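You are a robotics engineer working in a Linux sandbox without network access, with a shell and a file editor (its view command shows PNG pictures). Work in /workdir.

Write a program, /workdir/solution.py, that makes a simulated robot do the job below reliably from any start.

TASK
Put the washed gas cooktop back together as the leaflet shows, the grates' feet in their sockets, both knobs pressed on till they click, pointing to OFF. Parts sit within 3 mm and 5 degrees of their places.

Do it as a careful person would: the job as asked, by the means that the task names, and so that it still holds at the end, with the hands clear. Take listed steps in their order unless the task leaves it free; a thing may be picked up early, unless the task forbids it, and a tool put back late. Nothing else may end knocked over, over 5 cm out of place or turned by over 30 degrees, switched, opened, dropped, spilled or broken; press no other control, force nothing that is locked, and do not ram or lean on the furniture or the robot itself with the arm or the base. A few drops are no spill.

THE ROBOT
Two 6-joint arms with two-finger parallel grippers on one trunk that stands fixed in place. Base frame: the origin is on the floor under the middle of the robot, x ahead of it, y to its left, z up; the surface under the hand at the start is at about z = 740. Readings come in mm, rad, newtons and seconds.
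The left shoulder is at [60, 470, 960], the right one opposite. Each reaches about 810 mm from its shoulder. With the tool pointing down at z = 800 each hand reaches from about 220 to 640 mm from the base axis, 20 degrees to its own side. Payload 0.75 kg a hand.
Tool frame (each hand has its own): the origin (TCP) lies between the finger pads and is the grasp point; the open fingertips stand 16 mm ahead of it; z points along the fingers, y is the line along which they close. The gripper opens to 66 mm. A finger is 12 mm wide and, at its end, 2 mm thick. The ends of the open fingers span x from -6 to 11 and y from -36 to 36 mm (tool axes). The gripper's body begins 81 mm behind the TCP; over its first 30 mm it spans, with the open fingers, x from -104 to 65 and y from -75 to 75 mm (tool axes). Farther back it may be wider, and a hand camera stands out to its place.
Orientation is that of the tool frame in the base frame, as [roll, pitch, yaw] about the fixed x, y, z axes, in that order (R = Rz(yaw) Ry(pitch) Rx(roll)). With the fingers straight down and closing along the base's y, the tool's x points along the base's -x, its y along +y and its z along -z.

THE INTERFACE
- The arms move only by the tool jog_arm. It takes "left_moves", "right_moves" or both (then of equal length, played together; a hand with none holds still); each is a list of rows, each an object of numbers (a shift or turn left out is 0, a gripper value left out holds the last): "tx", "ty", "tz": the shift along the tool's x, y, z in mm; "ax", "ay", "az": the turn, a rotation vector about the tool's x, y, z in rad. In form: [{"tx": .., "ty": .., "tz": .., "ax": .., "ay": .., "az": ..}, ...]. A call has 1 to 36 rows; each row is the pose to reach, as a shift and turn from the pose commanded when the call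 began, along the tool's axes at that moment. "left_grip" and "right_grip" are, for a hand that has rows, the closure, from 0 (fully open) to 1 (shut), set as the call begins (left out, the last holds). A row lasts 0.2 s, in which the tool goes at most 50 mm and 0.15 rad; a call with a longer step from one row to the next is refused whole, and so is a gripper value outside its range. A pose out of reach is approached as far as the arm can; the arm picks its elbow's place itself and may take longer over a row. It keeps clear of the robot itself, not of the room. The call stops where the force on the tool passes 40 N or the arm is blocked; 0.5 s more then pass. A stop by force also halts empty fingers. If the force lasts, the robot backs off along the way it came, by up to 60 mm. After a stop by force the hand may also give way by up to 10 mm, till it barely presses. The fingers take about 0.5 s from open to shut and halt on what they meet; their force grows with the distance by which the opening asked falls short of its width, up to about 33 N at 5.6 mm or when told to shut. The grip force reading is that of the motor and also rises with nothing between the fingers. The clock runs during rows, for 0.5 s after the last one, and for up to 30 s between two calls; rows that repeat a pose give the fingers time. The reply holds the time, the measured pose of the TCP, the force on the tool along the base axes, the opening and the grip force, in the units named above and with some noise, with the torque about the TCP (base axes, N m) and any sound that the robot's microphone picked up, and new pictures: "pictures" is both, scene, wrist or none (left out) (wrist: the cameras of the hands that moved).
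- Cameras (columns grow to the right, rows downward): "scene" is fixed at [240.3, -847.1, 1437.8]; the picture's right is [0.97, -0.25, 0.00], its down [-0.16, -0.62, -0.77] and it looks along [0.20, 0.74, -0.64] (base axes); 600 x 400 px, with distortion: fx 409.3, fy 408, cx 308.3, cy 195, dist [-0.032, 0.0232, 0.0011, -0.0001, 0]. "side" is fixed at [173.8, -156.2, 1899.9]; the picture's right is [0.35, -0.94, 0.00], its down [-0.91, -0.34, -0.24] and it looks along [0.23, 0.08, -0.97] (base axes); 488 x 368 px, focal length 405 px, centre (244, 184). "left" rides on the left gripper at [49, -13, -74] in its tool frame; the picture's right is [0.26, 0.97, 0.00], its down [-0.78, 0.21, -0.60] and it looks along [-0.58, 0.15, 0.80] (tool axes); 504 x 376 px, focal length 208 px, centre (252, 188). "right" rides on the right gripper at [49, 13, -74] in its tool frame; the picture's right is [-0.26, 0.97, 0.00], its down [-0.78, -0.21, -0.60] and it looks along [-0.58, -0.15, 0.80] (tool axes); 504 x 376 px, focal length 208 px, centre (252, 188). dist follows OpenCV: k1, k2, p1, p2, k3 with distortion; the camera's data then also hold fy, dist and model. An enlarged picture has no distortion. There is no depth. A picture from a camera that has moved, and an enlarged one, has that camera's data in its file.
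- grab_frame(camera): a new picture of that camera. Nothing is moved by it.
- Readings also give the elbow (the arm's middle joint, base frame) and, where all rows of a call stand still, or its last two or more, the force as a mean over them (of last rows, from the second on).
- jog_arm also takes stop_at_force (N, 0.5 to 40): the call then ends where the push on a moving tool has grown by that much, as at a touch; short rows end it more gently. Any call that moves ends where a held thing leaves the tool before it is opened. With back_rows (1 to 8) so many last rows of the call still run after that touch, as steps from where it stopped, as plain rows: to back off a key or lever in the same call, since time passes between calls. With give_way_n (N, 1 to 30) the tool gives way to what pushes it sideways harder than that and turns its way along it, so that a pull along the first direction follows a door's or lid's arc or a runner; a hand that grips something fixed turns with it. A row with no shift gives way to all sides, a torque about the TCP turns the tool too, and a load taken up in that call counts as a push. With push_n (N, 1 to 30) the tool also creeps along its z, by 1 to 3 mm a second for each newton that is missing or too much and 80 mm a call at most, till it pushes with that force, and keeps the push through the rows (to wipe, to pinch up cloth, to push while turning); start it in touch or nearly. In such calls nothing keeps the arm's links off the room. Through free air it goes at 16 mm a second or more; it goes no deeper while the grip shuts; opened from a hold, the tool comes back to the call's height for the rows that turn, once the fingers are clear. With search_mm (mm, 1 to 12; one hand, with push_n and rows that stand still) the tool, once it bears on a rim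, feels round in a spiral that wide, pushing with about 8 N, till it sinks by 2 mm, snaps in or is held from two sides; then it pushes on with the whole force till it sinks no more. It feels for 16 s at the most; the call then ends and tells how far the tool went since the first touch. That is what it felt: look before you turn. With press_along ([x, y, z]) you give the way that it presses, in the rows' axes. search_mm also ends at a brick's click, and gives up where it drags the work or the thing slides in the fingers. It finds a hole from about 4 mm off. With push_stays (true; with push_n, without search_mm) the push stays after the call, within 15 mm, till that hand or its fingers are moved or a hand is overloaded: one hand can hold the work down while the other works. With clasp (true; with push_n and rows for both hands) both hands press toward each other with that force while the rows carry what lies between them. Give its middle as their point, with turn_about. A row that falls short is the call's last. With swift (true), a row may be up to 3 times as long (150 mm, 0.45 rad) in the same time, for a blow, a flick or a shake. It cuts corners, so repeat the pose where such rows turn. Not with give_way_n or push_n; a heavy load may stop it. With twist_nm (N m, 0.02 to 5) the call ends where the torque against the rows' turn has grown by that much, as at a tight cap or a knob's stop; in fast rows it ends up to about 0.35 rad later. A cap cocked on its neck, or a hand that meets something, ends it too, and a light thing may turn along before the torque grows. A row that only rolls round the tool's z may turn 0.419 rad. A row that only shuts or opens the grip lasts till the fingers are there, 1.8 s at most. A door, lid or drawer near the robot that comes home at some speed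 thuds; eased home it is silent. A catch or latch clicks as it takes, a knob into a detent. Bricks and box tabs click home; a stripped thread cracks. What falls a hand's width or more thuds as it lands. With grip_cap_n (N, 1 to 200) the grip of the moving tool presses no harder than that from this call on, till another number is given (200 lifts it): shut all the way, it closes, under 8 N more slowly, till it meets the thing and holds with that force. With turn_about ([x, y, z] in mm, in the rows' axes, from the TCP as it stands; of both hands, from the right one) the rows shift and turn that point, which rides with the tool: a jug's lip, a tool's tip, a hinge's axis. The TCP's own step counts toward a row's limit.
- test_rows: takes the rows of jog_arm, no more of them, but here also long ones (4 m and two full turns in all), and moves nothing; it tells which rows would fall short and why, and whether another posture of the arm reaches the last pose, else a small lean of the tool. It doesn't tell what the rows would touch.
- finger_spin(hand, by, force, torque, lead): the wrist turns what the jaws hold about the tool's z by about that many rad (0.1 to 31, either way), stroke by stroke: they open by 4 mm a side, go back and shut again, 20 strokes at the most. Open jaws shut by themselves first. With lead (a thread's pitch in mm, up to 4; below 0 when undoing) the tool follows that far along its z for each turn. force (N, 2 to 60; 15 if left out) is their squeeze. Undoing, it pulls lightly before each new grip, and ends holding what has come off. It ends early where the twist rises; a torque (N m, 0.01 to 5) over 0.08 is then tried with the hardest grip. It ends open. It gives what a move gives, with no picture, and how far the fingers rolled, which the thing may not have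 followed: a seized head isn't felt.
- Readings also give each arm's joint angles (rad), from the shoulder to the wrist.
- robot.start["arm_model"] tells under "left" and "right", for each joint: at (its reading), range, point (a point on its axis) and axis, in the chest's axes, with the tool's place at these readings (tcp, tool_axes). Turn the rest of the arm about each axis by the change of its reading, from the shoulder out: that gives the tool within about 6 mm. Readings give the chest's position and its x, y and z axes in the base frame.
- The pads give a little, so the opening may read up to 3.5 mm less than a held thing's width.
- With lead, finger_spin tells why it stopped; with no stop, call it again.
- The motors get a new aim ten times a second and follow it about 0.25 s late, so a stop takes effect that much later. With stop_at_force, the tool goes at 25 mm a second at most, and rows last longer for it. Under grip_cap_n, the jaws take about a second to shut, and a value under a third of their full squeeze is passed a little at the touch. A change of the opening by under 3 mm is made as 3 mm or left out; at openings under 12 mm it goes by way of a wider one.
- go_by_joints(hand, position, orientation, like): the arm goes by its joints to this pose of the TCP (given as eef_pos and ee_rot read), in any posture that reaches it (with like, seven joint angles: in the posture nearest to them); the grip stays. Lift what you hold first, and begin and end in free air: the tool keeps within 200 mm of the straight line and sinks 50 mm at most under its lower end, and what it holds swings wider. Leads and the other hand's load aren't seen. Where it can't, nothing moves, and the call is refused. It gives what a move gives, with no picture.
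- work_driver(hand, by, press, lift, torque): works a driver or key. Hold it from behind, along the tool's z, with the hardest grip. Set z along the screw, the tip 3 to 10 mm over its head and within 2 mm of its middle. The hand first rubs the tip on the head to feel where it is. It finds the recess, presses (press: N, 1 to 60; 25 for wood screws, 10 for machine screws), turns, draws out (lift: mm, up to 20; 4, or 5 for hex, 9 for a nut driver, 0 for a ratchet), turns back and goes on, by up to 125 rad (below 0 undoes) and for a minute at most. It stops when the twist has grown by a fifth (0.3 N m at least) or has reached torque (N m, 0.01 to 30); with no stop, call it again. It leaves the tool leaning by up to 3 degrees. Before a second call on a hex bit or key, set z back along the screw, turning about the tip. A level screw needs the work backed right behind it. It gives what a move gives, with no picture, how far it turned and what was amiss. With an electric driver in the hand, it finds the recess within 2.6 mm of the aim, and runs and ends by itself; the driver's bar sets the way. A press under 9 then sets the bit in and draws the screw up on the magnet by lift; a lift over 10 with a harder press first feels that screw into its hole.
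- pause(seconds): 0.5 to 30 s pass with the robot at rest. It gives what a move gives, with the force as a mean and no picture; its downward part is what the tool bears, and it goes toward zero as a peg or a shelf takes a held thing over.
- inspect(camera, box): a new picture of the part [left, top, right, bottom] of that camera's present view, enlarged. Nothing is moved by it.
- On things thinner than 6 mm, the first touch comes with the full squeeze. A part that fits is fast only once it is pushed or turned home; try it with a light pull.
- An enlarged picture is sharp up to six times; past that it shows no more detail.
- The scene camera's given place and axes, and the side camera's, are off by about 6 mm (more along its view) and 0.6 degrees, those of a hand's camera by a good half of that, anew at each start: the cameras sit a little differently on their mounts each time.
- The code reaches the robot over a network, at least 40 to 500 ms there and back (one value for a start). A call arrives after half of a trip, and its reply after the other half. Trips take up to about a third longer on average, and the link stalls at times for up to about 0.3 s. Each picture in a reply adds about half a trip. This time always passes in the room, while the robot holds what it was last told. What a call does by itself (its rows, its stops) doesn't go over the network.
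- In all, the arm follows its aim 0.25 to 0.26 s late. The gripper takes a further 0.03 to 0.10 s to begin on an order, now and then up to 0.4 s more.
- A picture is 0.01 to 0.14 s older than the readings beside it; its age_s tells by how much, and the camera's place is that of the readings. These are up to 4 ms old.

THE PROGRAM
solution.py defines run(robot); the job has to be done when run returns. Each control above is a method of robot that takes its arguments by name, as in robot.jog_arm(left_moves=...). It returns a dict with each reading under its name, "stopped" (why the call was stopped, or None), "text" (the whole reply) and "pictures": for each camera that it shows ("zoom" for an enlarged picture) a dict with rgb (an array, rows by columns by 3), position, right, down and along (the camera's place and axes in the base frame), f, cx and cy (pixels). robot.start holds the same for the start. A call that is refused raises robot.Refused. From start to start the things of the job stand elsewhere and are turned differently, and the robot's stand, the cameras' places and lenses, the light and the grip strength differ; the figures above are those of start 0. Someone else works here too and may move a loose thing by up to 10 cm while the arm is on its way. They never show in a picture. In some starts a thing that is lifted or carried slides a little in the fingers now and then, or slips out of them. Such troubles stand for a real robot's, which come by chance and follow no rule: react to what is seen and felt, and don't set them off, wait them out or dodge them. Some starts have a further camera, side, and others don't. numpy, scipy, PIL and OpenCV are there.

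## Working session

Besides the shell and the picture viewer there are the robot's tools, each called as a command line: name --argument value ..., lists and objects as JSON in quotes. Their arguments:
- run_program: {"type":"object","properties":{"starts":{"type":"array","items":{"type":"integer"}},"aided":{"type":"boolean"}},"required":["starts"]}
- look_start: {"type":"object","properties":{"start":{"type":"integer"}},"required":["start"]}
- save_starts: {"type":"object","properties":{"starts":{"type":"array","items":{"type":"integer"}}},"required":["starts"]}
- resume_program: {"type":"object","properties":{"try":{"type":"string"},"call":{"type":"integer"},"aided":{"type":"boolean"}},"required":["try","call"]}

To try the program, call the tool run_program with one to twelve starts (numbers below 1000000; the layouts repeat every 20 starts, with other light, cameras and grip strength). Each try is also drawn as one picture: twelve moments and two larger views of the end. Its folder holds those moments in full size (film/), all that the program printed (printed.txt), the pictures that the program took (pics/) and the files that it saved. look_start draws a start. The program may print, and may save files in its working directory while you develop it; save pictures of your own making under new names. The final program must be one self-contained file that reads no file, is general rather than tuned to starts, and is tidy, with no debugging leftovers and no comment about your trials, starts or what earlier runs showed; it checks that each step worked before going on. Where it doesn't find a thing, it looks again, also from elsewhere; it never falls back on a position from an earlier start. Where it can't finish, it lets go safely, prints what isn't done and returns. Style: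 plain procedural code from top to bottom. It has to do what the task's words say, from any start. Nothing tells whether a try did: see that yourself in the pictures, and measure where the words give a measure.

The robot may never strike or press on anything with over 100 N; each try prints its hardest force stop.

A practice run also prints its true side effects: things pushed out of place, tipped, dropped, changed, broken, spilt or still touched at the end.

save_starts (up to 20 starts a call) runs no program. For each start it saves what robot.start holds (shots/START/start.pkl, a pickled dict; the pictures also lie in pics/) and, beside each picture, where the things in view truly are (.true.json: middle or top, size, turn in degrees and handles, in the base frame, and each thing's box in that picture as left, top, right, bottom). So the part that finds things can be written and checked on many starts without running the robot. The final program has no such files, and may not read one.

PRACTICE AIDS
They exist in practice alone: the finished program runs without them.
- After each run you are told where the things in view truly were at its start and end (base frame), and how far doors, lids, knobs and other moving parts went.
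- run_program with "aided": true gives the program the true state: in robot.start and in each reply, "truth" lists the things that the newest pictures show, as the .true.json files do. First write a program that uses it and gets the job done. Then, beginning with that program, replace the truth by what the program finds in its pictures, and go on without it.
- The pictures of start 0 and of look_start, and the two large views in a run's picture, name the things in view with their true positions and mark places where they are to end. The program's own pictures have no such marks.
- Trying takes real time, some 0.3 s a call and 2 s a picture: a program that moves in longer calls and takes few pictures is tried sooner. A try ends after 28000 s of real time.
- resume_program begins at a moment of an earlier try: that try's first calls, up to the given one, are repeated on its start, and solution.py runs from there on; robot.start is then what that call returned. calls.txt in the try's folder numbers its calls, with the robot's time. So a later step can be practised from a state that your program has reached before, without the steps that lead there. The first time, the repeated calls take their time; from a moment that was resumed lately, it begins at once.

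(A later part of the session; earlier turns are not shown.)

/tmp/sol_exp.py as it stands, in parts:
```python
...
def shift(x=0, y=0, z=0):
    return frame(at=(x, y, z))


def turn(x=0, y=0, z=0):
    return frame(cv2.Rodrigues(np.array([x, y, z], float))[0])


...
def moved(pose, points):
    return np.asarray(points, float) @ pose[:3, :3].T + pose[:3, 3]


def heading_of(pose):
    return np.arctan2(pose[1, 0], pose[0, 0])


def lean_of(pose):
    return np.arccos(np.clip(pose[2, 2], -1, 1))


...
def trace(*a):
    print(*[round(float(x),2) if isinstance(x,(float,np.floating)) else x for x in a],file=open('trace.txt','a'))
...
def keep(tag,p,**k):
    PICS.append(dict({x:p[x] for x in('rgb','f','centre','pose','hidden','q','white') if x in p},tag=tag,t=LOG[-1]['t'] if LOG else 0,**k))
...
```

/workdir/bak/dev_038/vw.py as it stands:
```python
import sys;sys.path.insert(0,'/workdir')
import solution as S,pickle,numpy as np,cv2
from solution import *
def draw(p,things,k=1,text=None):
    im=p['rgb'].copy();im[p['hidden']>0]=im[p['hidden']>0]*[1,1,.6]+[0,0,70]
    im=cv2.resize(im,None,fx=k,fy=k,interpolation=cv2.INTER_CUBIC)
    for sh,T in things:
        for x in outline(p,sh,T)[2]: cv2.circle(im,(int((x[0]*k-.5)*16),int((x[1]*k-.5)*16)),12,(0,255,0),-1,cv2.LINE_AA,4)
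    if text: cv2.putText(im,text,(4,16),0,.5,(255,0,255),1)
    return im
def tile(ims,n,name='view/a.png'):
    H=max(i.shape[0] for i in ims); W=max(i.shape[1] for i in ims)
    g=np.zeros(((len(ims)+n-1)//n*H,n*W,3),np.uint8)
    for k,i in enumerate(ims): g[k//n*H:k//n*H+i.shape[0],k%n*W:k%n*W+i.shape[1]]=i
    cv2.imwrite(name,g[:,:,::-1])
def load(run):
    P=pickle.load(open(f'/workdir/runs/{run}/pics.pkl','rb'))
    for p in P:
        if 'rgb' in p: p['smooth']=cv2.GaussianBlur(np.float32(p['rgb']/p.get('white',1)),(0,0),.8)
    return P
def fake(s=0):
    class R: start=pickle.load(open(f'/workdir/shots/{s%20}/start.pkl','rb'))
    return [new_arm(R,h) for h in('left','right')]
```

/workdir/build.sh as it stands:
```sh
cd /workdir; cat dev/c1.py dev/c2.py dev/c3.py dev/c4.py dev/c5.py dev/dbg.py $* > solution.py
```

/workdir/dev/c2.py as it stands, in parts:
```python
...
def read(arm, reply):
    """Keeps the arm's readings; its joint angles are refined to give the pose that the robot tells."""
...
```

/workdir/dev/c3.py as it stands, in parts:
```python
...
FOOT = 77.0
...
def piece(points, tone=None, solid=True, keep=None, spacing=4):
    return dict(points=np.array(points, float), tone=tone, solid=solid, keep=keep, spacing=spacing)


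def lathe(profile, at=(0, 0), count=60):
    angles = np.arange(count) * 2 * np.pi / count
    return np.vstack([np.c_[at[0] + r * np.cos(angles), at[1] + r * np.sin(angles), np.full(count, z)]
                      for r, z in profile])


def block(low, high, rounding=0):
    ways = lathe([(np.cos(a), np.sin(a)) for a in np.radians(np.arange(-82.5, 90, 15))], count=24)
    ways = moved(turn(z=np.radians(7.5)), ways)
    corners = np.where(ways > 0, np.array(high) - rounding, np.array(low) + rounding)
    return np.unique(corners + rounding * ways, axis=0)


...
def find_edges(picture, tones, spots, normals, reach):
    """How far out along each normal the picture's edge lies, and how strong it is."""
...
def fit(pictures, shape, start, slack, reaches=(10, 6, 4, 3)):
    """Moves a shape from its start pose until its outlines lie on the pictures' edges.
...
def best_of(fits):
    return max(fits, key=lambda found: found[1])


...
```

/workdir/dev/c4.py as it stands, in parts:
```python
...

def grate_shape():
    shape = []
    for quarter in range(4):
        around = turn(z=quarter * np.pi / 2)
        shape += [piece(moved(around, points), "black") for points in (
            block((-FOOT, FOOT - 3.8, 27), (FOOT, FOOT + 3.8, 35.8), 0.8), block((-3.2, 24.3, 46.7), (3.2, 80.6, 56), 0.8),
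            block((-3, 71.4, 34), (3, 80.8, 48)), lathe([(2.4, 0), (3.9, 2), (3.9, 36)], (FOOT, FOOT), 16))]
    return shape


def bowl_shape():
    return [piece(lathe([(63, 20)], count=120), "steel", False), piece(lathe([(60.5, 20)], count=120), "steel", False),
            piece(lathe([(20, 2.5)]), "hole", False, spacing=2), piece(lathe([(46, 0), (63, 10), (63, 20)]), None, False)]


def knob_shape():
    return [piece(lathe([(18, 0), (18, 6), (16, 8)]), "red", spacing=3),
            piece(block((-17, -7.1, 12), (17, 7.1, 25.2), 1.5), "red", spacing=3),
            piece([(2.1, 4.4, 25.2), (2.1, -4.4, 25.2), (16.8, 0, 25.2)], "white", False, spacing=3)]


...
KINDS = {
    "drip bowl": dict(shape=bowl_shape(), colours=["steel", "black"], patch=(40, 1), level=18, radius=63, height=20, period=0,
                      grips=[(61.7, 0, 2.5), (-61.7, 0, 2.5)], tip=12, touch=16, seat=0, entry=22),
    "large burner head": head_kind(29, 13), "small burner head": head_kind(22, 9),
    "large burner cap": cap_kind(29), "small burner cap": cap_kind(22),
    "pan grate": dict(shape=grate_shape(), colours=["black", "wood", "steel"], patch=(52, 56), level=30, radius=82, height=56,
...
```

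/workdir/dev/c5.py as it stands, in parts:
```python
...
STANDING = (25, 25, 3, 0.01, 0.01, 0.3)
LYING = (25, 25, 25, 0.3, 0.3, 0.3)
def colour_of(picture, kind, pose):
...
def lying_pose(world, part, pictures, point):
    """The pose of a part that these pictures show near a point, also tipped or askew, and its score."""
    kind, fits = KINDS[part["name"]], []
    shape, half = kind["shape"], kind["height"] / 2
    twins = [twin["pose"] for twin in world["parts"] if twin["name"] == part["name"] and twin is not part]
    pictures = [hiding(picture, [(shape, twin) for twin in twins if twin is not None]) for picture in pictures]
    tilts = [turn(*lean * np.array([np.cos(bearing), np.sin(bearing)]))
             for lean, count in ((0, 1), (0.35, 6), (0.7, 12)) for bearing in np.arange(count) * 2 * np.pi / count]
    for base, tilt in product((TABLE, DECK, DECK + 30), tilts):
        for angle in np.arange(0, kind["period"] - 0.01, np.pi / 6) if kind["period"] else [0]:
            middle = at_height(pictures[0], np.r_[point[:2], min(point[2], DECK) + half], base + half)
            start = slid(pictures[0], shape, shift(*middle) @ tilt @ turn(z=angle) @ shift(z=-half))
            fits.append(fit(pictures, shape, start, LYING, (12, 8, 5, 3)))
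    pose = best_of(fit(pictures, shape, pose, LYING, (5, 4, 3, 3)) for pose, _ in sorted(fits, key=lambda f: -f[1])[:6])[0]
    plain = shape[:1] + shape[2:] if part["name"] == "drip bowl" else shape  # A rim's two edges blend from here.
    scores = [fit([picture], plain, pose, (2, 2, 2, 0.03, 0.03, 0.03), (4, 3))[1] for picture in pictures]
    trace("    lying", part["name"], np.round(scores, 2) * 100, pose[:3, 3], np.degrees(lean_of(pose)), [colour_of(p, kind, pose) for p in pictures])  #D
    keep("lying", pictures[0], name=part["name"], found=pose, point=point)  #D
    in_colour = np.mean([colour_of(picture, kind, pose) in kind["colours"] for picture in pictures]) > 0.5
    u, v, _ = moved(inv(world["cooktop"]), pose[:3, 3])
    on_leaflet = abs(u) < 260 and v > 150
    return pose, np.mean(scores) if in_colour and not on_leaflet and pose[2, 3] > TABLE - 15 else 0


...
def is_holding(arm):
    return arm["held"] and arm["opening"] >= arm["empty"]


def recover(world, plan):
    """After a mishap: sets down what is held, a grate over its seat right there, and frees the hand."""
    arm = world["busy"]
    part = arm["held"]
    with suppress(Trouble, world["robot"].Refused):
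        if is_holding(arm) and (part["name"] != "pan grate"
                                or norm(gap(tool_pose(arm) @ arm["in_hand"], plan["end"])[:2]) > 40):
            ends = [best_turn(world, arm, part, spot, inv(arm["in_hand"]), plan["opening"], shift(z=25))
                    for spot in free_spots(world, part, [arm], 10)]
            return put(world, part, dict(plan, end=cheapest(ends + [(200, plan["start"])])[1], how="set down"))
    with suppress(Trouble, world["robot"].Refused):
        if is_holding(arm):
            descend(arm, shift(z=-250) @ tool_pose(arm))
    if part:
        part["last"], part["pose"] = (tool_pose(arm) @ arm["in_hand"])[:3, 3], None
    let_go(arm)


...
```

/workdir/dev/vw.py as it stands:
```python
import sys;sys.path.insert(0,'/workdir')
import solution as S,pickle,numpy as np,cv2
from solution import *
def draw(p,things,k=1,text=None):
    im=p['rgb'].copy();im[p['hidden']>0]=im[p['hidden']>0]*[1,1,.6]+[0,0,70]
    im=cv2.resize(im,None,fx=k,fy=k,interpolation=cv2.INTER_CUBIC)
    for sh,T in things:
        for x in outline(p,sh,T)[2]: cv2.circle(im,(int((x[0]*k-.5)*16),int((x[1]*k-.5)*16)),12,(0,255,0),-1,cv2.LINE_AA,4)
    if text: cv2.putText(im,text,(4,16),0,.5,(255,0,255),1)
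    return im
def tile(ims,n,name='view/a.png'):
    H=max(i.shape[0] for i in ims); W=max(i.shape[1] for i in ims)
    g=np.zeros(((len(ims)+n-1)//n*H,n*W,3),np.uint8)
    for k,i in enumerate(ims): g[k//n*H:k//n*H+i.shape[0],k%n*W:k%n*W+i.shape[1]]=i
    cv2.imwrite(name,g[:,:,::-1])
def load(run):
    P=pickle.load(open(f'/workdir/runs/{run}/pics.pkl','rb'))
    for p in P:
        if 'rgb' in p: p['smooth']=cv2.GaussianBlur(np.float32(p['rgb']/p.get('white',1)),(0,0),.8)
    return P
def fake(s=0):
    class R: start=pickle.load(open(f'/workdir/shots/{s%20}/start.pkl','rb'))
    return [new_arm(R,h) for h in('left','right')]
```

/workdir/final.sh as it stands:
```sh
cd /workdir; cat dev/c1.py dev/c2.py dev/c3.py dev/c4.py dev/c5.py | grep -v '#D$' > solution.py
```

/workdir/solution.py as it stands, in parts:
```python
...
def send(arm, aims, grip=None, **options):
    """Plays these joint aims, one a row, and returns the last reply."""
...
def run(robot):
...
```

```bash
cd /workdir && python3 - <<'E'
p='dev/c5.py'; s=open(p).read()
old=s[s.index("    pose = best_of(fit(pictures, shape, pose, LYING, (5, 4, 3, 3))"):s.index("    in_colour = ")]
new='''    fits.sort(key=lambda found: -found[1])
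    tipped = best_of(fit(pictures, shape, pose, LYING, (5, 4, 3, 3)) for pose, _ in fits[:6])[0]
    upright = shift(*moved(tipped, (0, 0, half))) @ turn(z=heading_of(tipped)) @ shift(z=-half)
    upright = fit(pictures, shape, upright, STANDING, (8, 5, 3, 3))[0]
    plain = shape[:1] + shape[2:] if part["name"] == "drip bowl" else shape  # A rim's two edges blend from here.
    scores = [np.mean([fit([picture], plain, pose, (2, 2, 2, 0.03, 0.03, 0.03), (4, 3))[1] for picture in pictures])
              for pose in (tipped, upright)]
    pose, score = (tipped, scores[0]) if scores[0] > scores[1] + 0.03 else (upright, scores[1])
    trace("    lying", part["name"], np.round(scores, 2) * 100, pose[:3, 3], np.degrees(lean_of(tipped)), np.degrees(lean_of(pose)), [colour_of(p, kind, pose) for p in pictures])  #D
    keep("lying", pictures[0], name=part["name"], found=pose, point=point)  #D
'''
s=s.replace(old,new)
s=s.replace("return pose, np.mean(scores) if in_colour and","return pose, score if in_colour and")
open(p,'w').write(s)
E
sh build.sh; cat > dev/a42.py <<'E'
from vw import *
import glob,sys,os
from multiprocessing import Pool
S.keep=lambda *a,**k:None
def one(r):
    out=[]
    if not os.path.exists(r+'/trace.txt') or not any('lying' in l for l in open(r+'/trace.txt')): return out
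    P=load(r[5:])
    for i,L in enumerate(P):
        if L['tag']=='lying':
            V=[p for p in P[:i] if p['tag']=='survey'][-3:]; got=[]
            S.trace=lambda *a:got.append(a)
            parts=[dict(q) for q in V[-1]['parts']]
            tw=[q for q in parts if q['name']==L['name']]
            me=min(tw,key=lambda q:0 if q['pose'] is None else norm(q['pose'][:2,3]-L['point'][:2]))
            T,s=lying_pose(dict(cooktop=V[0]['cooktop'],parts=parts),me,V,L['point'])
            a=got[-1]
            if s>.55 and (a[4]>5 or abs(a[2][0]-a[2][1])>8): out.append('%s %s old %.0f: %s z %.0f tipped %.0f -> %.0f'%(r[5:],L['name'],np.degrees(lean_of(L['found'])),a[2],T[2,3],a[4],a[5]))
    return out
if __name__=='__main__':
    for o in Pool(2).map(one,sorted(glob.glob('runs/02[47]*')+glob.glob('runs/03[2-9]*')),1):
        for l in o: print(l)
E
time python3 dev/a42.py
```

```text
024_start16 drip bowl old 20: [86. 61.] z 818 tipped 20 -> 20
024_start16 small burner head old 51: [64. 38.] z 750 tipped 51 -> 51
024_start16 small burner head old 49: [60. 41.] z 749 tipped 49 -> 49
024_start16 burner knob old 11: [61. 48.] z 746 tipped 11 -> 11
024_start16 burner knob old 28: [63. 49.] z 735 tipped 28 -> 28
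024_start16 burner knob old 26: [61. 50.] z 734 tipped 26 -> 26
024_start17 drip bowl old 20: [77. 47.] z 820 tipped 20 -> 20
024_start17 burner knob old 23: [64. 46.] z 758 tipped 23 -> 23
024_start17 burner knob old 54: [60. 35.] z 753 tipped 54 -> 54
024_start17 burner knob old 22: [63. 47.] z 757 tipped 22 -> 22
024_start25 drip bowl old 20: [84. 61.] z 818 tipped 20 -> 20
024_start25 burner knob old 28: [63. 58.] z 736 tipped 28 -> 28
024_start25 burner knob old 27: [66. 65.] z 740 tipped 27 -> 0
024_start6 drip bowl old 21: [84. 44.] z 818 tipped 21 -> 21
024_start6 drip bowl old 20: [88. 41.] z 818 tipped 20 -> 20
024_start6 small burner head old 41: [84. 47.] z 744 tipped 41 -> 41
027_start49 small burner head old 40: [98. 57.] z 746 tipped 40 -> 40
027_start66 pan grate old 15: [87. 27.] z 803 tipped 15 -> 15
032_start43 small burner head old 39: [100.  63.] z 744 tipped 39 -> 39
032_start53 large burner head old 4: [97. 88.] z 741 tipped 4 -> 4
033_start64 small burner head old 41: [100.  50.] z 742 tipped 41 -> 41
033_start67 pan grate old 19: [100.  55.] z 776 tipped 19 -> 19
035_start10 pan grate old 24: [98. 37.] z 772 tipped 24 -> 24
035_start16 small burner head old 42: [99. 92.] z 745 tipped 42 -> 42
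035_start74 small burner head old 41: [94. 81.] z 745 tipped 41 -> 41
036_start92 small burner head old 42: [100.  85.] z 742 tipped 42 -> 42
037_start92 small burner head old 44: [100.  83.] z 745 tipped 44 -> 44
038_start103 small burner head old 32: [ 95. 100.] z 741 tipped 32 -> 0
real	5m56.444s
user	11m16.024s
sys	0m20.985s
```

```bash
cd /workdir && python3 - <<'E'
p='dev/c5.py'; s=open(p).read()
s=s.replace('''    with suppress(Trouble, world["robot"].Refused):
        if is_holding(arm) and (part''','''    with suppress(Trouble, world["robot"].Refused):
        send(arm, [arm["aim"]] * 3)
        if is_holding(arm) and (part''')
open(p,'w').write(s)
E
sh final.sh; wc solution.py; awk 'length>120{print FILENAME":"FNR": "length": "$0}' solution.py | cut -c1-190; python3 - <<'E'
import ast,re
src=open('/workdir/solution.py').read(); t=ast.parse(src)
names=[n.name for n in t.body if isinstance(n,(ast.FunctionDef,ast.ClassDef))]
for n in t.body:
    if isinstance(n,ast.Assign): names+=[x.id for x in ast.walk(n.targets[0]) if isinstance(x,ast.Name)]
print([n for n in names if len(re.findall(r'\b%s\b'%n,src))<2])
for f in [n for n in t.body if isinstance(n,ast.FunctionDef)]:
    st={x.id for x in ast.walk(f) if isinstance(x,ast.Name) and isinstance(x.ctx,ast.Store)}|{a.arg for a in f.args.args}
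    ld={x.id for x in ast.walk(f) if isinstance(x,ast.Name) and isinstance(x.ctx,ast.Load)}
    if st-ld-{'_'}: print(f.name,st-ld-{'_'})
import builtins
glob=set(names)|{'np','cv2','inv','norm','suppress','product','map_coordinates','least_squares','Rotation'}|set(dir(builtins))
for f in [n for n in t.body if isinstance(n,ast.FunctionDef)]:
    st={x.id for x in ast.walk(f) if isinstance(x,ast.Name) and isinstance(x.ctx,ast.Store)}|{a.arg for x in ast.walk(f) if isinstance(x,ast.arguments) for a in x.args+([x.vararg] if x.vararg else [])+([x.kwarg] if x.kwarg else [])}|{x.name for x in ast.walk(f) if isinstance(x,(ast.FunctionDef,ast.ExceptHandler))}
    ld={x.id for x in ast.walk(f) if isinstance(x,ast.Name) and isinstance(x.ctx,ast.Load)}
    if ld-st-glob: print('undefined',f.name,ld-st-glob)
E
grep -n "#" solution.py | grep -v "# ----" | cut -c1-170
```

```text
 1375  8586 67821 solution.py
solution.py:479: 121:                 offs, strengths = find_edges(picture, np.array([shape[k]["tone"] for k in parts]), spots, normals, reach)
solution.py:687: 123:             block((-FOOT, FOOT - 3.8, 27), (FOOT, FOOT + 3.8, 35.8), 0.8), block((-3.2, 24.3, 46.7), (3.2, 80.6, 56), 0.8),
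solution.py:694: 122:             piece(lathe([(20, 2.5)]), "hole", False, spacing=2), piece(lathe([(46, 0), (63, 10), (63, 20)]), None, False)]
solution.py:704: 124:     return dict(shape=[piece(lathe([(radius, 12), (radius, 26)]), "brass"), piece(lathe([(stem, 0), (stem, 12)]), "brass")],
solution.py:718: 126:     "drip bowl": dict(shape=bowl_shape(), colours=["steel", "black"], patch=(40, 1), level=18, radius=63, height=20, period=0,
solution.py:722: 126:     "pan grate": dict(shape=grate_shape(), colours=["black", "wood", "steel"], patch=(52, 56), level=30, radius=82, height=56,
['run', 'WAIST']
candidates {'vote'}
undefined glide {'pace'}
319:# A shape is a list of convex pieces. A piece's tone names the colour mixes in one of
320:# which it is darker than what lies round it: the first suits the table, the second
321:# the deck. Pieces with no tone only hide things.
675:# A part's frame has its origin under its middle; a knob's arrow points along x.
676:# A grip is the place along y, the tool's heading and the width between the pads.
677:# Heights: level, of the outline seen from above; tip, of the fingertips; touch, of
678:# the pads' middle; seat, of the origin over the deck; entry, of the way into the seat.
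679:# A cap has only a low rim to be held by, so the squeeze on it is limited, in newtons.
994:    plain = shape[:1] + shape[2:] if part["name"] == "drip bowl" else shape  # A rim's two edges blend from here.
1254:            break  # It stands safely on the sockets' rims, to be looked at and gripped anew.
```

```bash
cd /workdir && python3 - <<'E'
p='dev/c3.py'; s=open(p).read()
s=s.replace('''                offs, strengths = find_edges(picture, np.array([shape[k]["tone"] for k in parts]), spots, normals, reach)
''','''                tones = np.array([shape[k]["tone"] for k in parts])
                offs, strengths = find_edges(picture, tones, spots, normals, reach)
''')
open(p,'w').write(s)
p='dev/c4.py'; s=open(p).read()
a=s.index("def grate_shape():"); b=s.index("def knob_shape():")
s=s[:a]+'''def grate_shape():
    side = block((-FOOT, FOOT - 3.8, 27), (FOOT, FOOT + 3.8, 35.8), 0.8)
    prong = block((-3.2, 24.3, 46.7), (3.2, 80.6, 56), 0.8)
    riser = block((-3, 71.4, 34), (3, 80.8, 48))
    foot = lathe([(2.4, 0), (3.9, 2), (3.9, 36)], (FOOT, FOOT), 16)
    return [piece(moved(turn(z=quarter * np.pi / 2), points), "black")
            for quarter in range(4) for points in (side, prong, riser, foot)]


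def bowl_shape():
    return [piece(lathe([(63, 20)], count=120), "steel", False),
            piece(lathe([(60.5, 20)], count=120), "steel", False),
            piece(lathe([(20, 2.5)]), "hole", False, spacing=2),
            piece(lathe([(46, 0), (63, 10), (63, 20)]), None, False)]


'''+s[b:]
s=s.replace('''    return dict(shape=[piece(lathe([(radius, 12), (radius, 26)]), "brass"), piece(lathe([(stem, 0), (stem, 12)]), "brass")],
''','''    return dict(shape=[piece(lathe([(radius, 12), (radius, 26)]), "brass"),
                       piece(lathe([(stem, 0), (stem, 12)]), "brass")],
''')
s=s.replace('''    "drip bowl": dict(shape=bowl_shape(), colours=["steel", "black"], patch=(40, 1), level=18, radius=63, height=20, period=0,
                      grips=[(61.7, 0, 2.5), (-61.7, 0, 2.5)], tip=12, touch=16, seat=0, entry=22),
''','''    "drip bowl": dict(shape=bowl_shape(), colours=["steel", "black"], patch=(40, 1), level=18, radius=63, height=20,
                      period=0, grips=[(61.7, 0, 2.5), (-61.7, 0, 2.5)], tip=12, touch=16, seat=0, entry=22),
''')
s=s.replace('''    "pan grate": dict(shape=grate_shape(), colours=["black", "wood", "steel"], patch=(52, 56), level=30, radius=82, height=56,
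                      period=np.pi / 2, grips=[(52.5, 0, 57), (-52.5, 0, 57)], tip=48.5, touch=52, seat=0, entry=7),
''','''    "pan grate": dict(shape=grate_shape(), colours=["black", "wood", "steel"], patch=(52, 56), level=30, radius=82,
                      height=56, period=np.pi / 2, grips=[(52.5, 0, 57), (-52.5, 0, 57)],
                      tip=48.5, touch=52, seat=0, entry=7),
''')
s=s.replace('''# A cap has only a low rim''','''# A part's colour is read on the ring called patch, given as radius and height.
# A cap has only a low rim''')
open(p,'w').write(s)
E
python3 - <<'E'
import importlib.util,numpy as np,subprocess,shutil
shutil.copy('/workdir/solution.py','/tmp/old_sol.py')
subprocess.run(['sh','/workdir/final.sh'])
def L(p,n):
    sp=importlib.util.spec_from_file_location(n,p); m=importlib.util.module_from_spec(sp); sp.loader.exec_module(m); return m
a,b=L('/tmp/old_sol.py','a'),L('/workdir/solution.py','b')
for k in a.KINDS:
    assert all(np.allclose(x['points'],y['points']) and x['tone']==y['tone'] and x['solid']==y['solid'] for x,y in zip(a.KINDS[k]['shape'],b.KINDS[k]['shape']))
    assert {x:v for x,v in a.KINDS[k].items() if x not in('shape','details')}=={x:v for x,v in b.KINDS[k].items() if x not in('shape','details')}
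print('same')
E
awk 'length>120' solution.py | wc -l; grep -n "trace(\|keep(\"\|LOG\|pickle\|open(" solution.py; cp -r dev bak/dev_039; cp solution.py bak/final_039.py
cat > dev/judge.py <<'E'
import sys,re,numpy as np
# usage: judge.py < pasted 'truly, at the end' lines, or file
for line in open(sys.argv[1]):
    T=[(n.strip(),np.array(eval(c)),float(a)) for n,c,a in re.findall(r'([a-z ]+) middle (\[[^\]]*\]), turned (-?[\d.]+)',line)]
    if T: print(len(T))
E
ls runs/038_start92
```

```text
same
0
calls.txt
film
film.png
log.pkl
pics
pics.pkl
printed.txt
solution.py
trace.txt
```

run_program --starts '[104,105,106,107,108,109,110,111,112,113,114,115]'

```text
start 104: the program ran to its end; ended at 1242 s after 500 calls; force stops 0; side effects: none; picture: runs/039_start104/film.png
truly, at the start (base frame, mm): gas cooktop middle [533.0, 70.0, 782.0], turned -91.0 degrees; drip bowl middle [338.0, 355.0, 750.0], turned -90.0 degrees; large burner head middle [318.0, -101.0, 753.0], turned -95.0 degrees; large burner cap middle [280.0, 146.0, 747.0], turned 171.0 degrees; pan grate middle [520.0, 370.0, 768.0], turned -90.0 degrees; drip bowl middle [324.0, -283.0, 750.0], turned -100.0 degrees; small burner head middle [334.0, 467.0, 753.0], turned -119.0 degrees; small burner cap middle [310.0, -17.0, 747.0], turned 1.0 degrees; pan grate middle [574.0, -291.0, 768.0], turned -32.0 degrees; burner knob middle [559.0, 513.0, 753.0], turned -93.0 degrees; burner knob middle [311.0, -459.0, 753.0], turned -65.0 degrees
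truly, at the end (base frame, mm): gas cooktop middle [533.0, 70.0, 782.0], turned -91.0 degrees; drip bowl middle [553.0, 170.0, 812.0], turned -177.0 degrees; large burner head middle [554.0, 170.0, 825.0], turned -46.0 degrees; large burner cap middle [553.0, 169.0, 839.0], turned -122.0 degrees; pan grate middle [553.0, 170.0, 830.0], turned -91.0 degrees; drip bowl middle [549.0, -29.0, 812.0], turned 168.0 degrees; small burner head middle [549.0, -30.0, 825.0], turned 155.0 degrees; small burner cap middle [549.0, -30.0, 839.0], turned -36.0 degrees; pan grate middle [549.0, -30.0, 830.0], turned -1.0 degrees; burner knob middle [426.0, 172.0, 817.0], turned -91.0 degrees; burner knob middle [422.0, -28.0, 817.0], turned -92.0 degrees
Trying again: the large burner head has slipped out of the fingers.
The cooktop is put together.

start 105: the program ran to its end; ended at 1105 s after 437 calls; force stops 0; side effects: none; picture: runs/039_start105/film.png
truly, at the start (base frame, mm): gas cooktop middle [586.0, -101.0, 782.0], turned -90.0 degrees; drip bowl middle [413.0, 269.0, 750.0], turned 21.0 degrees; large burner head middle [369.0, -278.0, 753.0], turned 139.0 degrees; large burner cap middle [334.0, -43.0, 747.0], turned 78.0 degrees; pan grate middle [631.0, 352.0, 768.0], turned 9.0 degrees; drip bowl middle [388.0, -452.0, 750.0], turned -82.0 degrees; small burner head middle [321.0, 38.0, 753.0], turned 9.0 degrees; small burner cap middle [339.0, -181.0, 747.0], turned -87.0 degrees; pan grate middle [679.0, -488.0, 768.0], turned -158.0 degrees; burner knob middle [558.0, 179.0, 753.0], turned -44.0 degrees; burner knob middle [510.0, -650.0, 753.0], turned -119.0 degrees
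truly, at the end (base frame, mm): gas cooktop middle [586.0, -101.0, 782.0], turned -90.0 degrees; drip bowl middle [603.0, -1.0, 812.0], turned -73.0 degrees; large burner head middle [604.0, -1.0, 825.0], turned -111.0 degrees; large burner cap middle [603.0, -1.0, 839.0], turned 145.0 degrees; pan grate middle [604.0, 0.0, 830.0], turned 0.0 degrees; drip bowl middle [605.0, -202.0, 812.0], turned -153.0 degrees; small burner head middle [605.0, -202.0, 825.0], turned -34.0 degrees; small burner cap middle [605.0, -202.0, 839.0], turned -144.0 degrees; pan grate middle [605.0, -201.0, 830.0], turned -180.0 degrees; burner knob middle [477.0, -2.0, 817.0], turned -90.0 degrees; burner knob middle [478.0, -202.0, 817.0], turned -89.0 degrees
The cooktop is put together.

start 106: the program ran to its end; ended at 1149 s after 470 calls; force stops 0; side effects: none; picture: runs/039_start106/film.png
truly, at the start (base frame, mm): gas cooktop middle [547.0, 150.0, 782.0], turned -90.0 degrees; drip bowl middle [440.0, 441.0, 750.0], turned 84.0 degrees; large burner head middle [426.0, -104.0, 753.0], turned -109.0 degrees; large burner cap middle [358.0, 178.0, 747.0], turned -100.0 degrees; pan grate middle [688.0, 479.0, 768.0], turned 2.0 degrees; drip bowl middle [436.0, -231.0, 750.0], turned 90.0 degrees; small burner head middle [349.0, 313.0, 753.0], turned -17.0 degrees; small burner cap middle [338.0, 58.0, 747.0], turned -12.0 degrees; pan grate middle [640.0, -220.0, 768.0], turned 74.0 degrees; burner knob middle [350.0, 571.0, 753.0], turned 24.0 degrees; burner knob middle [425.0, -392.0, 753.0], turned -156.0 degrees
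truly, at the end (base frame, mm): gas cooktop middle [547.0, 150.0, 782.0], turned -90.0 degrees; drip bowl middle [564.0, 250.0, 812.0], turned 109.0 degrees; large burner head middle [565.0, 250.0, 825.0], turned -109.0 degrees; large burner cap middle [565.0, 250.0, 839.0], turned -117.0 degrees; pan grate middle [565.0, 250.0, 830.0], turned 0.0 degrees; drip bowl middle [566.0, 50.0, 812.0], turned -143.0 degrees; small burner head middle [566.0, 50.0, 825.0], turned -91.0 degrees; small burner cap middle [566.0, 50.0, 839.0], turned -43.0 degrees; pan grate middle [565.0, 51.0, 830.0], turned 90.0 degrees; burner knob middle [438.0, 250.0, 817.0], turned -89.0 degrees; burner knob middle [438.0, 50.0, 817.0], turned -90.0 degrees
Trying again: the pan grate is not where it was.
The cooktop is put together.

start 107: the program ran to its end; ended at 1268 s after 466 calls; force stops 0; side effects: none; picture: runs/039_start107/film.png
truly, at the start (base frame, mm): gas cooktop middle [575.0, -49.0, 782.0], turned -83.0 degrees; drip bowl middle [393.0, 269.0, 750.0], turned -99.0 degrees; large burner head middle [313.0, -186.0, 753.0], turned -39.0 degrees; large burner cap middle [361.0, 15.0, 747.0], turned -79.0 degrees; pan grate middle [526.0, 448.0, 768.0], turned -83.0 degrees; drip bowl middle [416.0, -400.0, 750.0], turned 71.0 degrees; small burner head middle [361.0, 112.0, 753.0], turned 140.0 degrees; small burner cap middle [339.0, -59.0, 747.0], turned -84.0 degrees; pan grate middle [680.0, -377.0, 768.0], turned -102.0 degrees; burner knob middle [323.0, 412.0, 753.0], turned -29.0 degrees; burner knob middle [491.0, -556.0, 753.0], turned 6.0 degrees
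truly, at the end (base frame, mm): gas cooktop middle [575.0, -49.0, 782.0], turned -83.0 degrees; drip bowl middle [582.0, 52.0, 812.0], turned -26.0 degrees; large burner head middle [581.0, 53.0, 825.0], turned 16.0 degrees; large burner cap middle [582.0, 52.0, 839.0], turned -100.0 degrees; pan grate middle [581.0, 53.0, 830.0], turned -173.0 degrees; drip bowl middle [605.0, -145.0, 812.0], turned -176.0 degrees; small burner head middle [604.0, -146.0, 825.0], turned 120.0 degrees; small burner cap middle [605.0, -146.0, 839.0], turned -62.0 degrees; pan grate middle [606.0, -145.0, 830.0], turned -83.0 degrees; burner knob middle [455.0, 37.0, 817.0], turned -82.0 degrees; burner knob middle [479.0, -161.0, 817.0], turned -83.0 degrees
The cooktop is put together.

start 108: the program ran to its end; ended at 1253 s after 509 calls; force stops 0; side effects: none; picture: runs/039_start108/film.png
truly, at the start (base frame, mm): gas cooktop middle [507.0, 17.0, 782.0], turned -87.0 degrees; drip bowl middle [319.0, 316.0, 750.0], turned -81.0 degrees; large burner head middle [294.0, -122.0, 753.0], turned -80.0 degrees; large burner cap middle [290.0, 42.0, 747.0], turned -52.0 degrees; pan grate middle [577.0, 394.0, 768.0], turned -92.0 degrees; drip bowl middle [344.0, -369.0, 750.0], turned 23.0 degrees; small burner head middle [393.0, 447.0, 753.0], turned 104.0 degrees; small burner cap middle [303.0, -239.0, 747.0], turned -77.0 degrees; pan grate middle [672.0, -365.0, 768.0], turned -176.0 degrees; burner knob middle [322.0, 474.0, 753.0], turned -156.0 degrees; burner knob middle [317.0, -524.0, 753.0], turned 104.0 degrees
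truly, at the end (base frame, mm): gas cooktop middle [507.0, 17.0, 782.0], turned -87.0 degrees; drip bowl middle [519.0, 118.0, 812.0], turned -173.0 degrees; large burner head middle [519.0, 118.0, 825.0], turned -36.0 degrees; large burner cap middle [520.0, 118.0, 839.0], turned -15.0 degrees; pan grate middle [518.0, 117.0, 830.0], turned -87.0 degrees; drip bowl middle [531.0, -83.0, 812.0], turned 147.0 degrees; small burner head middle [530.0, -83.0, 825.0], turned -69.0 degrees; small burner cap middle [530.0, -83.0, 839.0], turned -144.0 degrees; pan grate middle [531.0, -83.0, 830.0], turned -177.0 degrees; burner knob middle [393.0, 110.0, 817.0], turned -87.0 degrees; burner knob middle [404.0, -89.0, 817.0], turned -87.0 degrees
The cooktop is put together.

start 109: the program ran to its end; ended at 1141 s after 454 calls; force stops 0; side effects: none; picture: runs/039_start109/film.png
truly, at the start (base frame, mm): gas cooktop middle [569.0, 17.0, 782.0], turned -88.0 degrees; drip bowl middle [391.0, 311.0, 750.0], turned -94.0 degrees; large burner head middle [369.0, -161.0, 753.0], turned 27.0 degrees; large burner cap middle [344.0, 88.0, 747.0], turned -93.0 degrees; pan grate middle [630.0, 419.0, 768.0], turned 123.0 degrees; drip bowl middle [382.0, -306.0, 750.0], turned -103.0 degrees; small burner head middle [436.0, 429.0, 753.0], turned 22.0 degrees; small burner cap middle [374.0, -42.0, 747.0], turned 16.0 degrees; pan grate middle [595.0, -319.0, 768.0], turned -66.0 degrees; burner knob middle [364.0, 490.0, 753.0], turned 88.0 degrees; burner knob middle [354.0, -471.0, 753.0], turned -25.0 degrees
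truly, at the end (base frame, mm): gas cooktop middle [569.0, 17.0, 782.0], turned -88.0 degrees; drip bowl middle [583.0, 118.0, 812.0], turned -15.0 degrees; large burner head middle [584.0, 118.0, 825.0], turned 86.0 degrees; large burner cap middle [584.0, 118.0, 839.0], turned -29.0 degrees; pan grate middle [582.0, 117.0, 830.0], turned 92.0 degrees; drip bowl middle [592.0, -81.0, 812.0], turned -1.0 degrees; small burner head middle [591.0, -81.0, 825.0], turned 82.0 degrees; small burner cap middle [591.0, -81.0, 839.0], turned 30.0 degrees; pan grate middle [592.0, -82.0, 830.0], turned -88.0 degrees; burner knob middle [456.0, 113.0, 817.0], turned -87.0 degrees; burner knob middle [464.0, -87.0, 817.0], turned -88.0 degrees
The cooktop is put together.

start 110: the program ran to its end; ended at 1409 s after 565 calls; force stops 0; side effects: none; picture: runs/039_start110/film.png
truly, at the start (base frame, mm): gas cooktop middle [547.0, -47.0, 782.0], turned -87.0 degrees; drip bowl middle [367.0, 253.0, 750.0], turned -91.0 degrees; large burner head middle [402.0, -391.0, 753.0], turned -151.0 degrees; large burner cap middle [342.0, -263.0, 747.0], turned 120.0 degrees; pan grate middle [749.0, 288.0, 768.0], turned -92.0 degrees; drip bowl middle [397.0, -596.0, 750.0], turned -23.0 degrees; small burner head middle [305.0, 99.0, 753.0], turned -56.0 degrees; small burner cap middle [334.0, -56.0, 747.0], turned -179.0 degrees; pan grate middle [656.0, -467.0, 768.0], turned 35.0 degrees; burner knob middle [326.0, 409.0, 753.0], turned 138.0 degrees; burner knob middle [606.0, -299.0, 753.0], turned -126.0 degrees
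truly, at the end (base frame, mm): gas cooktop middle [547.0, -47.0, 782.0], turned -87.0 degrees; drip bowl middle [561.0, 54.0, 812.0], turned -9.0 degrees; large burner head middle [561.0, 54.0, 825.0], turned -58.0 degrees; large burner cap middle [560.0, 55.0, 839.0], turned 136.0 degrees; pan grate middle [560.0, 55.0, 830.0], turned -87.0 degrees; drip bowl middle [570.0, -146.0, 812.0], turned -46.0 degrees; small burner head middle [570.0, -145.0, 825.0], turned -84.0 degrees; small burner cap middle [570.0, -145.0, 839.0], turned 179.0 degrees; pan grate middle [570.0, -145.0, 830.0], turned 93.0 degrees; burner knob middle [433.0, 48.0, 817.0], turned -87.0 degrees; burner knob middle [443.0, -152.0, 817.0], turned -86.0 degrees
The cooktop is put together.

start 111: the program ran to its end; ended at 1059 s after 419 calls; force stops 0; side effects: none; picture: runs/039_start111/film.png
truly, at the start (base frame, mm): gas cooktop middle [537.0, -8.0, 782.0], turned -99.0 degrees; drip bowl middle [323.0, 292.0, 750.0], turned -90.0 degrees; large burner head middle [317.0, -180.0, 753.0], turned -111.0 degrees; large burner cap middle [313.0, 80.0, 747.0], turned 1.0 degrees; pan grate middle [552.0, 351.0, 768.0], turned 35.0 degrees; drip bowl middle [363.0, -348.0, 750.0], turned -72.0 degrees; small burner head middle [299.0, 179.0, 753.0], turned 15.0 degrees; small burner cap middle [292.0, 9.0, 747.0], turned 175.0 degrees; pan grate middle [627.0, -381.0, 768.0], turned 110.0 degrees; burner knob middle [287.0, 505.0, 753.0], turned -13.0 degrees; burner knob middle [407.0, -471.0, 753.0], turned 101.0 degrees
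truly, at the end (base frame, mm): gas cooktop middle [537.0, -8.0, 782.0], turned -99.0 degrees; drip bowl middle [571.0, 88.0, 812.0], turned 175.0 degrees; large burner head middle [570.0, 88.0, 825.0], turned -119.0 degrees; large burner cap middle [570.0, 89.0, 839.0], turned 64.0 degrees; pan grate middle [570.0, 88.0, 830.0], turned 81.0 degrees; drip bowl middle [540.0, -110.0, 812.0], turned -140.0 degrees; small burner head middle [540.0, -110.0, 825.0], turned -57.0 degrees; small burner cap middle [541.0, -110.0, 839.0], turned 137.0 degrees; pan grate middle [540.0, -110.0, 830.0], turned 172.0 degrees; burner knob middle [445.0, 107.0, 817.0], turned -99.0 degrees; burner knob middle [414.0, -91.0, 817.0], turned -98.0 degrees
The cooktop is put together.

start 112: the program ran to its end; ended at 1090 s after 448 calls; force stops 0; side effects: none; picture: runs/039_start112/film.png
truly, at the start (base frame, mm): gas cooktop middle [514.0, 2.0, 782.0], turned -87.0 degrees; drip bowl middle [348.0, 335.0, 750.0], turned 89.0 degrees; large burner head middle [297.0, -171.0, 753.0], turned -87.0 degrees; large burner cap middle [298.0, 88.0, 747.0], turned -72.0 degrees; pan grate middle [569.0, 425.0, 768.0], turned 112.0 degrees; drip bowl middle [363.0, -357.0, 750.0], turned 176.0 degrees; small burner head middle [282.0, 469.0, 753.0], turned -75.0 degrees; small burner cap middle [295.0, 8.0, 747.0], turned 9.0 degrees; pan grate middle [557.0, -332.0, 768.0], turned -102.0 degrees; burner knob middle [373.0, 455.0, 753.0], turned 8.0 degrees; burner knob middle [393.0, -478.0, 753.0], turned 83.0 degrees
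truly, at the end (base frame, mm): gas cooktop middle [514.0, 2.0, 782.0], turned -87.0 degrees; drip bowl middle [528.0, 103.0, 812.0], turned -8.0 degrees; large burner head middle [527.0, 103.0, 825.0], turned -84.0 degrees; large burner cap middle [527.0, 103.0, 839.0], turned -81.0 degrees; pan grate middle [527.0, 103.0, 830.0], turned 93.0 degrees; drip bowl middle [537.0, -98.0, 812.0], turned -68.0 degrees; small burner head middle [538.0, -97.0, 825.0], turned -160.0 degrees; small burner cap middle [538.0, -97.0, 839.0], turned -49.0 degrees; pan grate middle [538.0, -97.0, 830.0], turned -87.0 degrees; burner knob middle [400.0, 96.0, 817.0], turned -87.0 degrees; burner knob middle [410.0, -104.0, 817.0], turned -86.0 degrees
The cooktop is put together.

start 113: the program ran to its end; ended at 1300 s after 514 calls; force stops 0; side effects: none; picture: runs/039_start113/film.png
truly, at the start (base frame, mm): gas cooktop middle [532.0, -59.0, 782.0], turned -84.0 degrees; drip bowl middle [320.0, 243.0, 750.0], turned 88.0 degrees; large burner head middle [293.0, -241.0, 753.0], turned -92.0 degrees; large burner cap middle [319.0, 76.0, 747.0], turned 106.0 degrees; pan grate middle [544.0, 343.0, 768.0], turned 62.0 degrees; drip bowl middle [372.0, -359.0, 750.0], turned -88.0 degrees; small burner head middle [373.0, 366.0, 753.0], turned -93.0 degrees; small burner cap middle [319.0, -138.0, 747.0], turned -6.0 degrees; pan grate middle [562.0, -403.0, 768.0], turned -5.0 degrees; burner knob middle [360.0, 433.0, 753.0], turned 169.0 degrees; burner knob middle [343.0, -512.0, 753.0], turned 70.0 degrees
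truly, at the end (base frame, mm): gas cooktop middle [532.0, -59.0, 782.0], turned -84.0 degrees; drip bowl middle [540.0, 42.0, 812.0], turned 177.0 degrees; large burner head middle [540.0, 41.0, 825.0], turned -159.0 degrees; large burner cap middle [540.0, 41.0, 839.0], turned 85.0 degrees; pan grate middle [540.0, 42.0, 830.0], turned 97.0 degrees; drip bowl middle [561.0, -156.0, 812.0], turned -148.0 degrees; small burner head middle [561.0, -156.0, 825.0], turned -166.0 degrees; small burner cap middle [562.0, -156.0, 839.0], turned -62.0 degrees; pan grate middle [560.0, -156.0, 830.0], turned 6.0 degrees; burner knob middle [413.0, 28.0, 817.0], turned -83.0 degrees; burner knob middle [435.0, -170.0, 817.0], turned -84.0 degrees
The cooktop is put together.

start 114: the program ran to its end; ended at 1271 s after 477 calls; force stops 0; side effects: none; picture: runs/039_start114/film.png
truly, at the start (base frame, mm): gas cooktop middle [586.0, 25.0, 782.0], turned -92.0 degrees; drip bowl middle [396.0, 344.0, 750.0], turned -135.0 degrees; large burner head middle [350.0, -139.0, 753.0], turned -94.0 degrees; large burner cap middle [326.0, 60.0, 747.0], turned 7.0 degrees; pan grate middle [619.0, 395.0, 768.0], turned -137.0 degrees; drip bowl middle [413.0, -328.0, 750.0], turned -68.0 degrees; small burner head middle [392.0, 176.0, 753.0], turned -147.0 degrees; small burner cap middle [332.0, -59.0, 747.0], turned 20.0 degrees; pan grate middle [648.0, -307.0, 768.0], turned -88.0 degrees; burner knob middle [357.0, 544.0, 753.0], turned -95.0 degrees; burner knob middle [367.0, -448.0, 753.0], turned -12.0 degrees
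truly, at the end (base frame, mm): gas cooktop middle [586.0, 25.0, 782.0], turned -92.0 degrees; drip bowl middle [607.0, 125.0, 812.0], turned -57.0 degrees; large burner head middle [607.0, 124.0, 825.0], turned -61.0 degrees; large burner cap middle [608.0, 124.0, 839.0], turned -8.0 degrees; pan grate middle [607.0, 123.0, 830.0], turned 178.0 degrees; drip bowl middle [601.0, -75.0, 812.0], turned -147.0 degrees; small burner head middle [601.0, -76.0, 825.0], turned -147.0 degrees; small burner cap middle [601.0, -76.0, 839.0], turned -37.0 degrees; pan grate middle [600.0, -76.0, 830.0], turned -92.0 degrees; burner knob middle [480.0, 128.0, 817.0], turned -92.0 degrees; burner knob middle [473.0, -72.0, 817.0], turned -91.0 degrees
The cooktop is put together.

start 115: the program ran to its end; ended at 1145 s after 430 calls; force stops 0; side effects: none; picture: runs/039_start115/film.png
truly, at the start (base frame, mm): gas cooktop middle [524.0, -4.0, 782.0], turned -87.0 degrees; drip bowl middle [379.0, 308.0, 750.0], turned -93.0 degrees; large burner head middle [299.0, -158.0, 753.0], turned -67.0 degrees; large burner cap middle [311.0, 46.0, 747.0], turned -84.0 degrees; pan grate middle [609.0, 379.0, 768.0], turned -18.0 degrees; drip bowl middle [423.0, -323.0, 750.0], turned 99.0 degrees; small burner head middle [303.0, 170.0, 753.0], turned -81.0 degrees; small burner cap middle [317.0, -31.0, 747.0], turned -102.0 degrees; pan grate middle [607.0, -398.0, 768.0], turned -95.0 degrees; burner knob middle [279.0, 436.0, 753.0], turned 19.0 degrees; burner knob middle [398.0, -452.0, 753.0], turned 36.0 degrees
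truly, at the end (base frame, mm): gas cooktop middle [524.0, -4.0, 782.0], turned -87.0 degrees; drip bowl middle [537.0, 98.0, 812.0], turned 172.0 degrees; large burner head middle [537.0, 97.0, 825.0], turned -6.0 degrees; large burner cap middle [537.0, 98.0, 839.0], turned -97.0 degrees; pan grate middle [536.0, 98.0, 830.0], turned -87.0 degrees; drip bowl middle [547.0, -103.0, 812.0], turned 22.0 degrees; small burner head middle [547.0, -102.0, 825.0], turned -156.0 degrees; small burner cap middle [547.0, -103.0, 839.0], turned -100.0 degrees; pan grate middle [547.0, -102.0, 830.0], turned -87.0 degrees; burner knob middle [410.0, 90.0, 817.0], turned -87.0 degrees; burner knob middle [420.0, -109.0, 817.0], turned -87.0 degrees
The cooktop is put together.
```

```bash
cd /workdir && ls runs/039_start104 runs/039_start104/film | head -30; cat runs/039_start104/printed.txt | tail -5; cat > dev/judge.py <<'E'
import numpy as np
# start: cooktop x,y,yaw | left bowl,head,cap,grate(x,y,yaw) | right same | knobs (x,y,yaw); all heights were 812/825/839/830/817
D={
104:"533 70 -91 553 170 554 170 553 169 553 170 -91 549 -29 549 -30 549 -30 549 -30 -1 426 172 -91 422 -28 -92",
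105:"586 -101 -90 603 -1 604 -1 603 -1 604 0 0 605 -202 605 -202 605 -202 605 -201 -180 477 -2 -90 478 -202 -89",
106:"547 150 -90 564 250 565 250 565 250 565 250 0 566 50 566 50 566 50 565 51 90 438 250 -89 438 50 -90",
107:"575 -49 -83 582 52 581 53 582 52 581 53 -173 605 -145 604 -146 605 -146 606 -145 -83 455 37 -82 479 -161 -83",
108:"507 17 -87 519 118 519 118 520 118 518 117 -87 531 -83 530 -83 530 -83 531 -83 -177 393 110 -87 404 -89 -87",
109:"569 17 -88 583 118 584 118 584 118 582 117 92 592 -81 591 -81 591 -81 592 -82 -88 456 113 -87 464 -87 -88",
110:"547 -47 -87 561 54 561 54 560 55 560 55 -87 570 -146 570 -145 570 -145 570 -145 93 433 48 -87 443 -152 -86",
111:"537 -8 -99 571 88 570 88 570 89 570 88 81 540 -110 540 -110 541 -110 540 -110 172 445 107 -99 414 -91 -98",
112:"514 2 -87 528 103 527 103 527 103 527 103 93 537 -98 538 -97 538 -97 538 -97 -87 400 96 -87 410 -104 -86",
113:"532 -59 -84 540 42 540 41 540 41 540 42 97 561 -156 561 -156 562 -156 560 -156 6 413 28 -83 435 -170 -84",
114:"586 25 -92 607 125 607 124 608 124 607 123 178 601 -75 601 -76 601 -76 600 -76 -92 480 128 -92 473 -72 -91",
115:"524 -4 -87 537 98 537 97 537 98 536 98 -87 547 -103 547 -102 547 -103 547 -102 -87 410 90 -87 420 -109 -87"}
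for s,t in D.items():
    v=np.array(t.split(),float); c,a=v[:2],np.radians(v[2]); R=np.array([[np.cos(a),-np.sin(a)],[np.sin(a),np.cos(a)]])
    at=lambda u,w:c+R@[u,w-12]
    e=[np.linalg.norm(v[o+2*k:o+2*k+2]-at(u,30)) for o,u in((3,-100),(12,100)) for k in range(4)]+[np.linalg.norm(v[o:o+2]-at(u,-97)) for o,u in((21,-100),(24,100))]
    ang=[abs((v[i]-v[2]+45)%90-45) for i in(11,20)]+[abs(v[i]-v[2]) for i in(23,26)]
    print(s,'worst %.1f mm, %.0f deg'%(max(e),max(ang)))
E
python3 dev/judge.py; cmp solution.py runs/039_start104/solution.py && echo identical
```

```text
runs/039_start104:
calls.txt
film
film.png
pics
printed.txt
solution.py

runs/039_start104/film:
00_0s.png
01_36s.png
02_76s.png
03_143s.png
04_203s.png
05_287s.png
06_402s.png
07_560s.png
08_734s.png
09_913s.png
10_1070s.png
11_1242s.png
Trying again: the large burner head has slipped out of the fingers.
The cooktop is put together.
104 worst 1.3 mm, 1 deg
105 worst 1.4 mm, 1 deg
106 worst 1.0 mm, 1 deg
107 worst 1.4 mm, 1 deg
108 worst 1.9 mm, 0 deg
109 worst 2.0 mm, 1 deg
110 worst 1.3 mm, 1 deg
111 worst 1.9 mm, 1 deg
112 worst 1.3 mm, 1 deg
113 worst 1.7 mm, 1 deg
114 worst 1.4 mm, 1 deg
115 worst 1.4 mm, 0 deg
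identical
```

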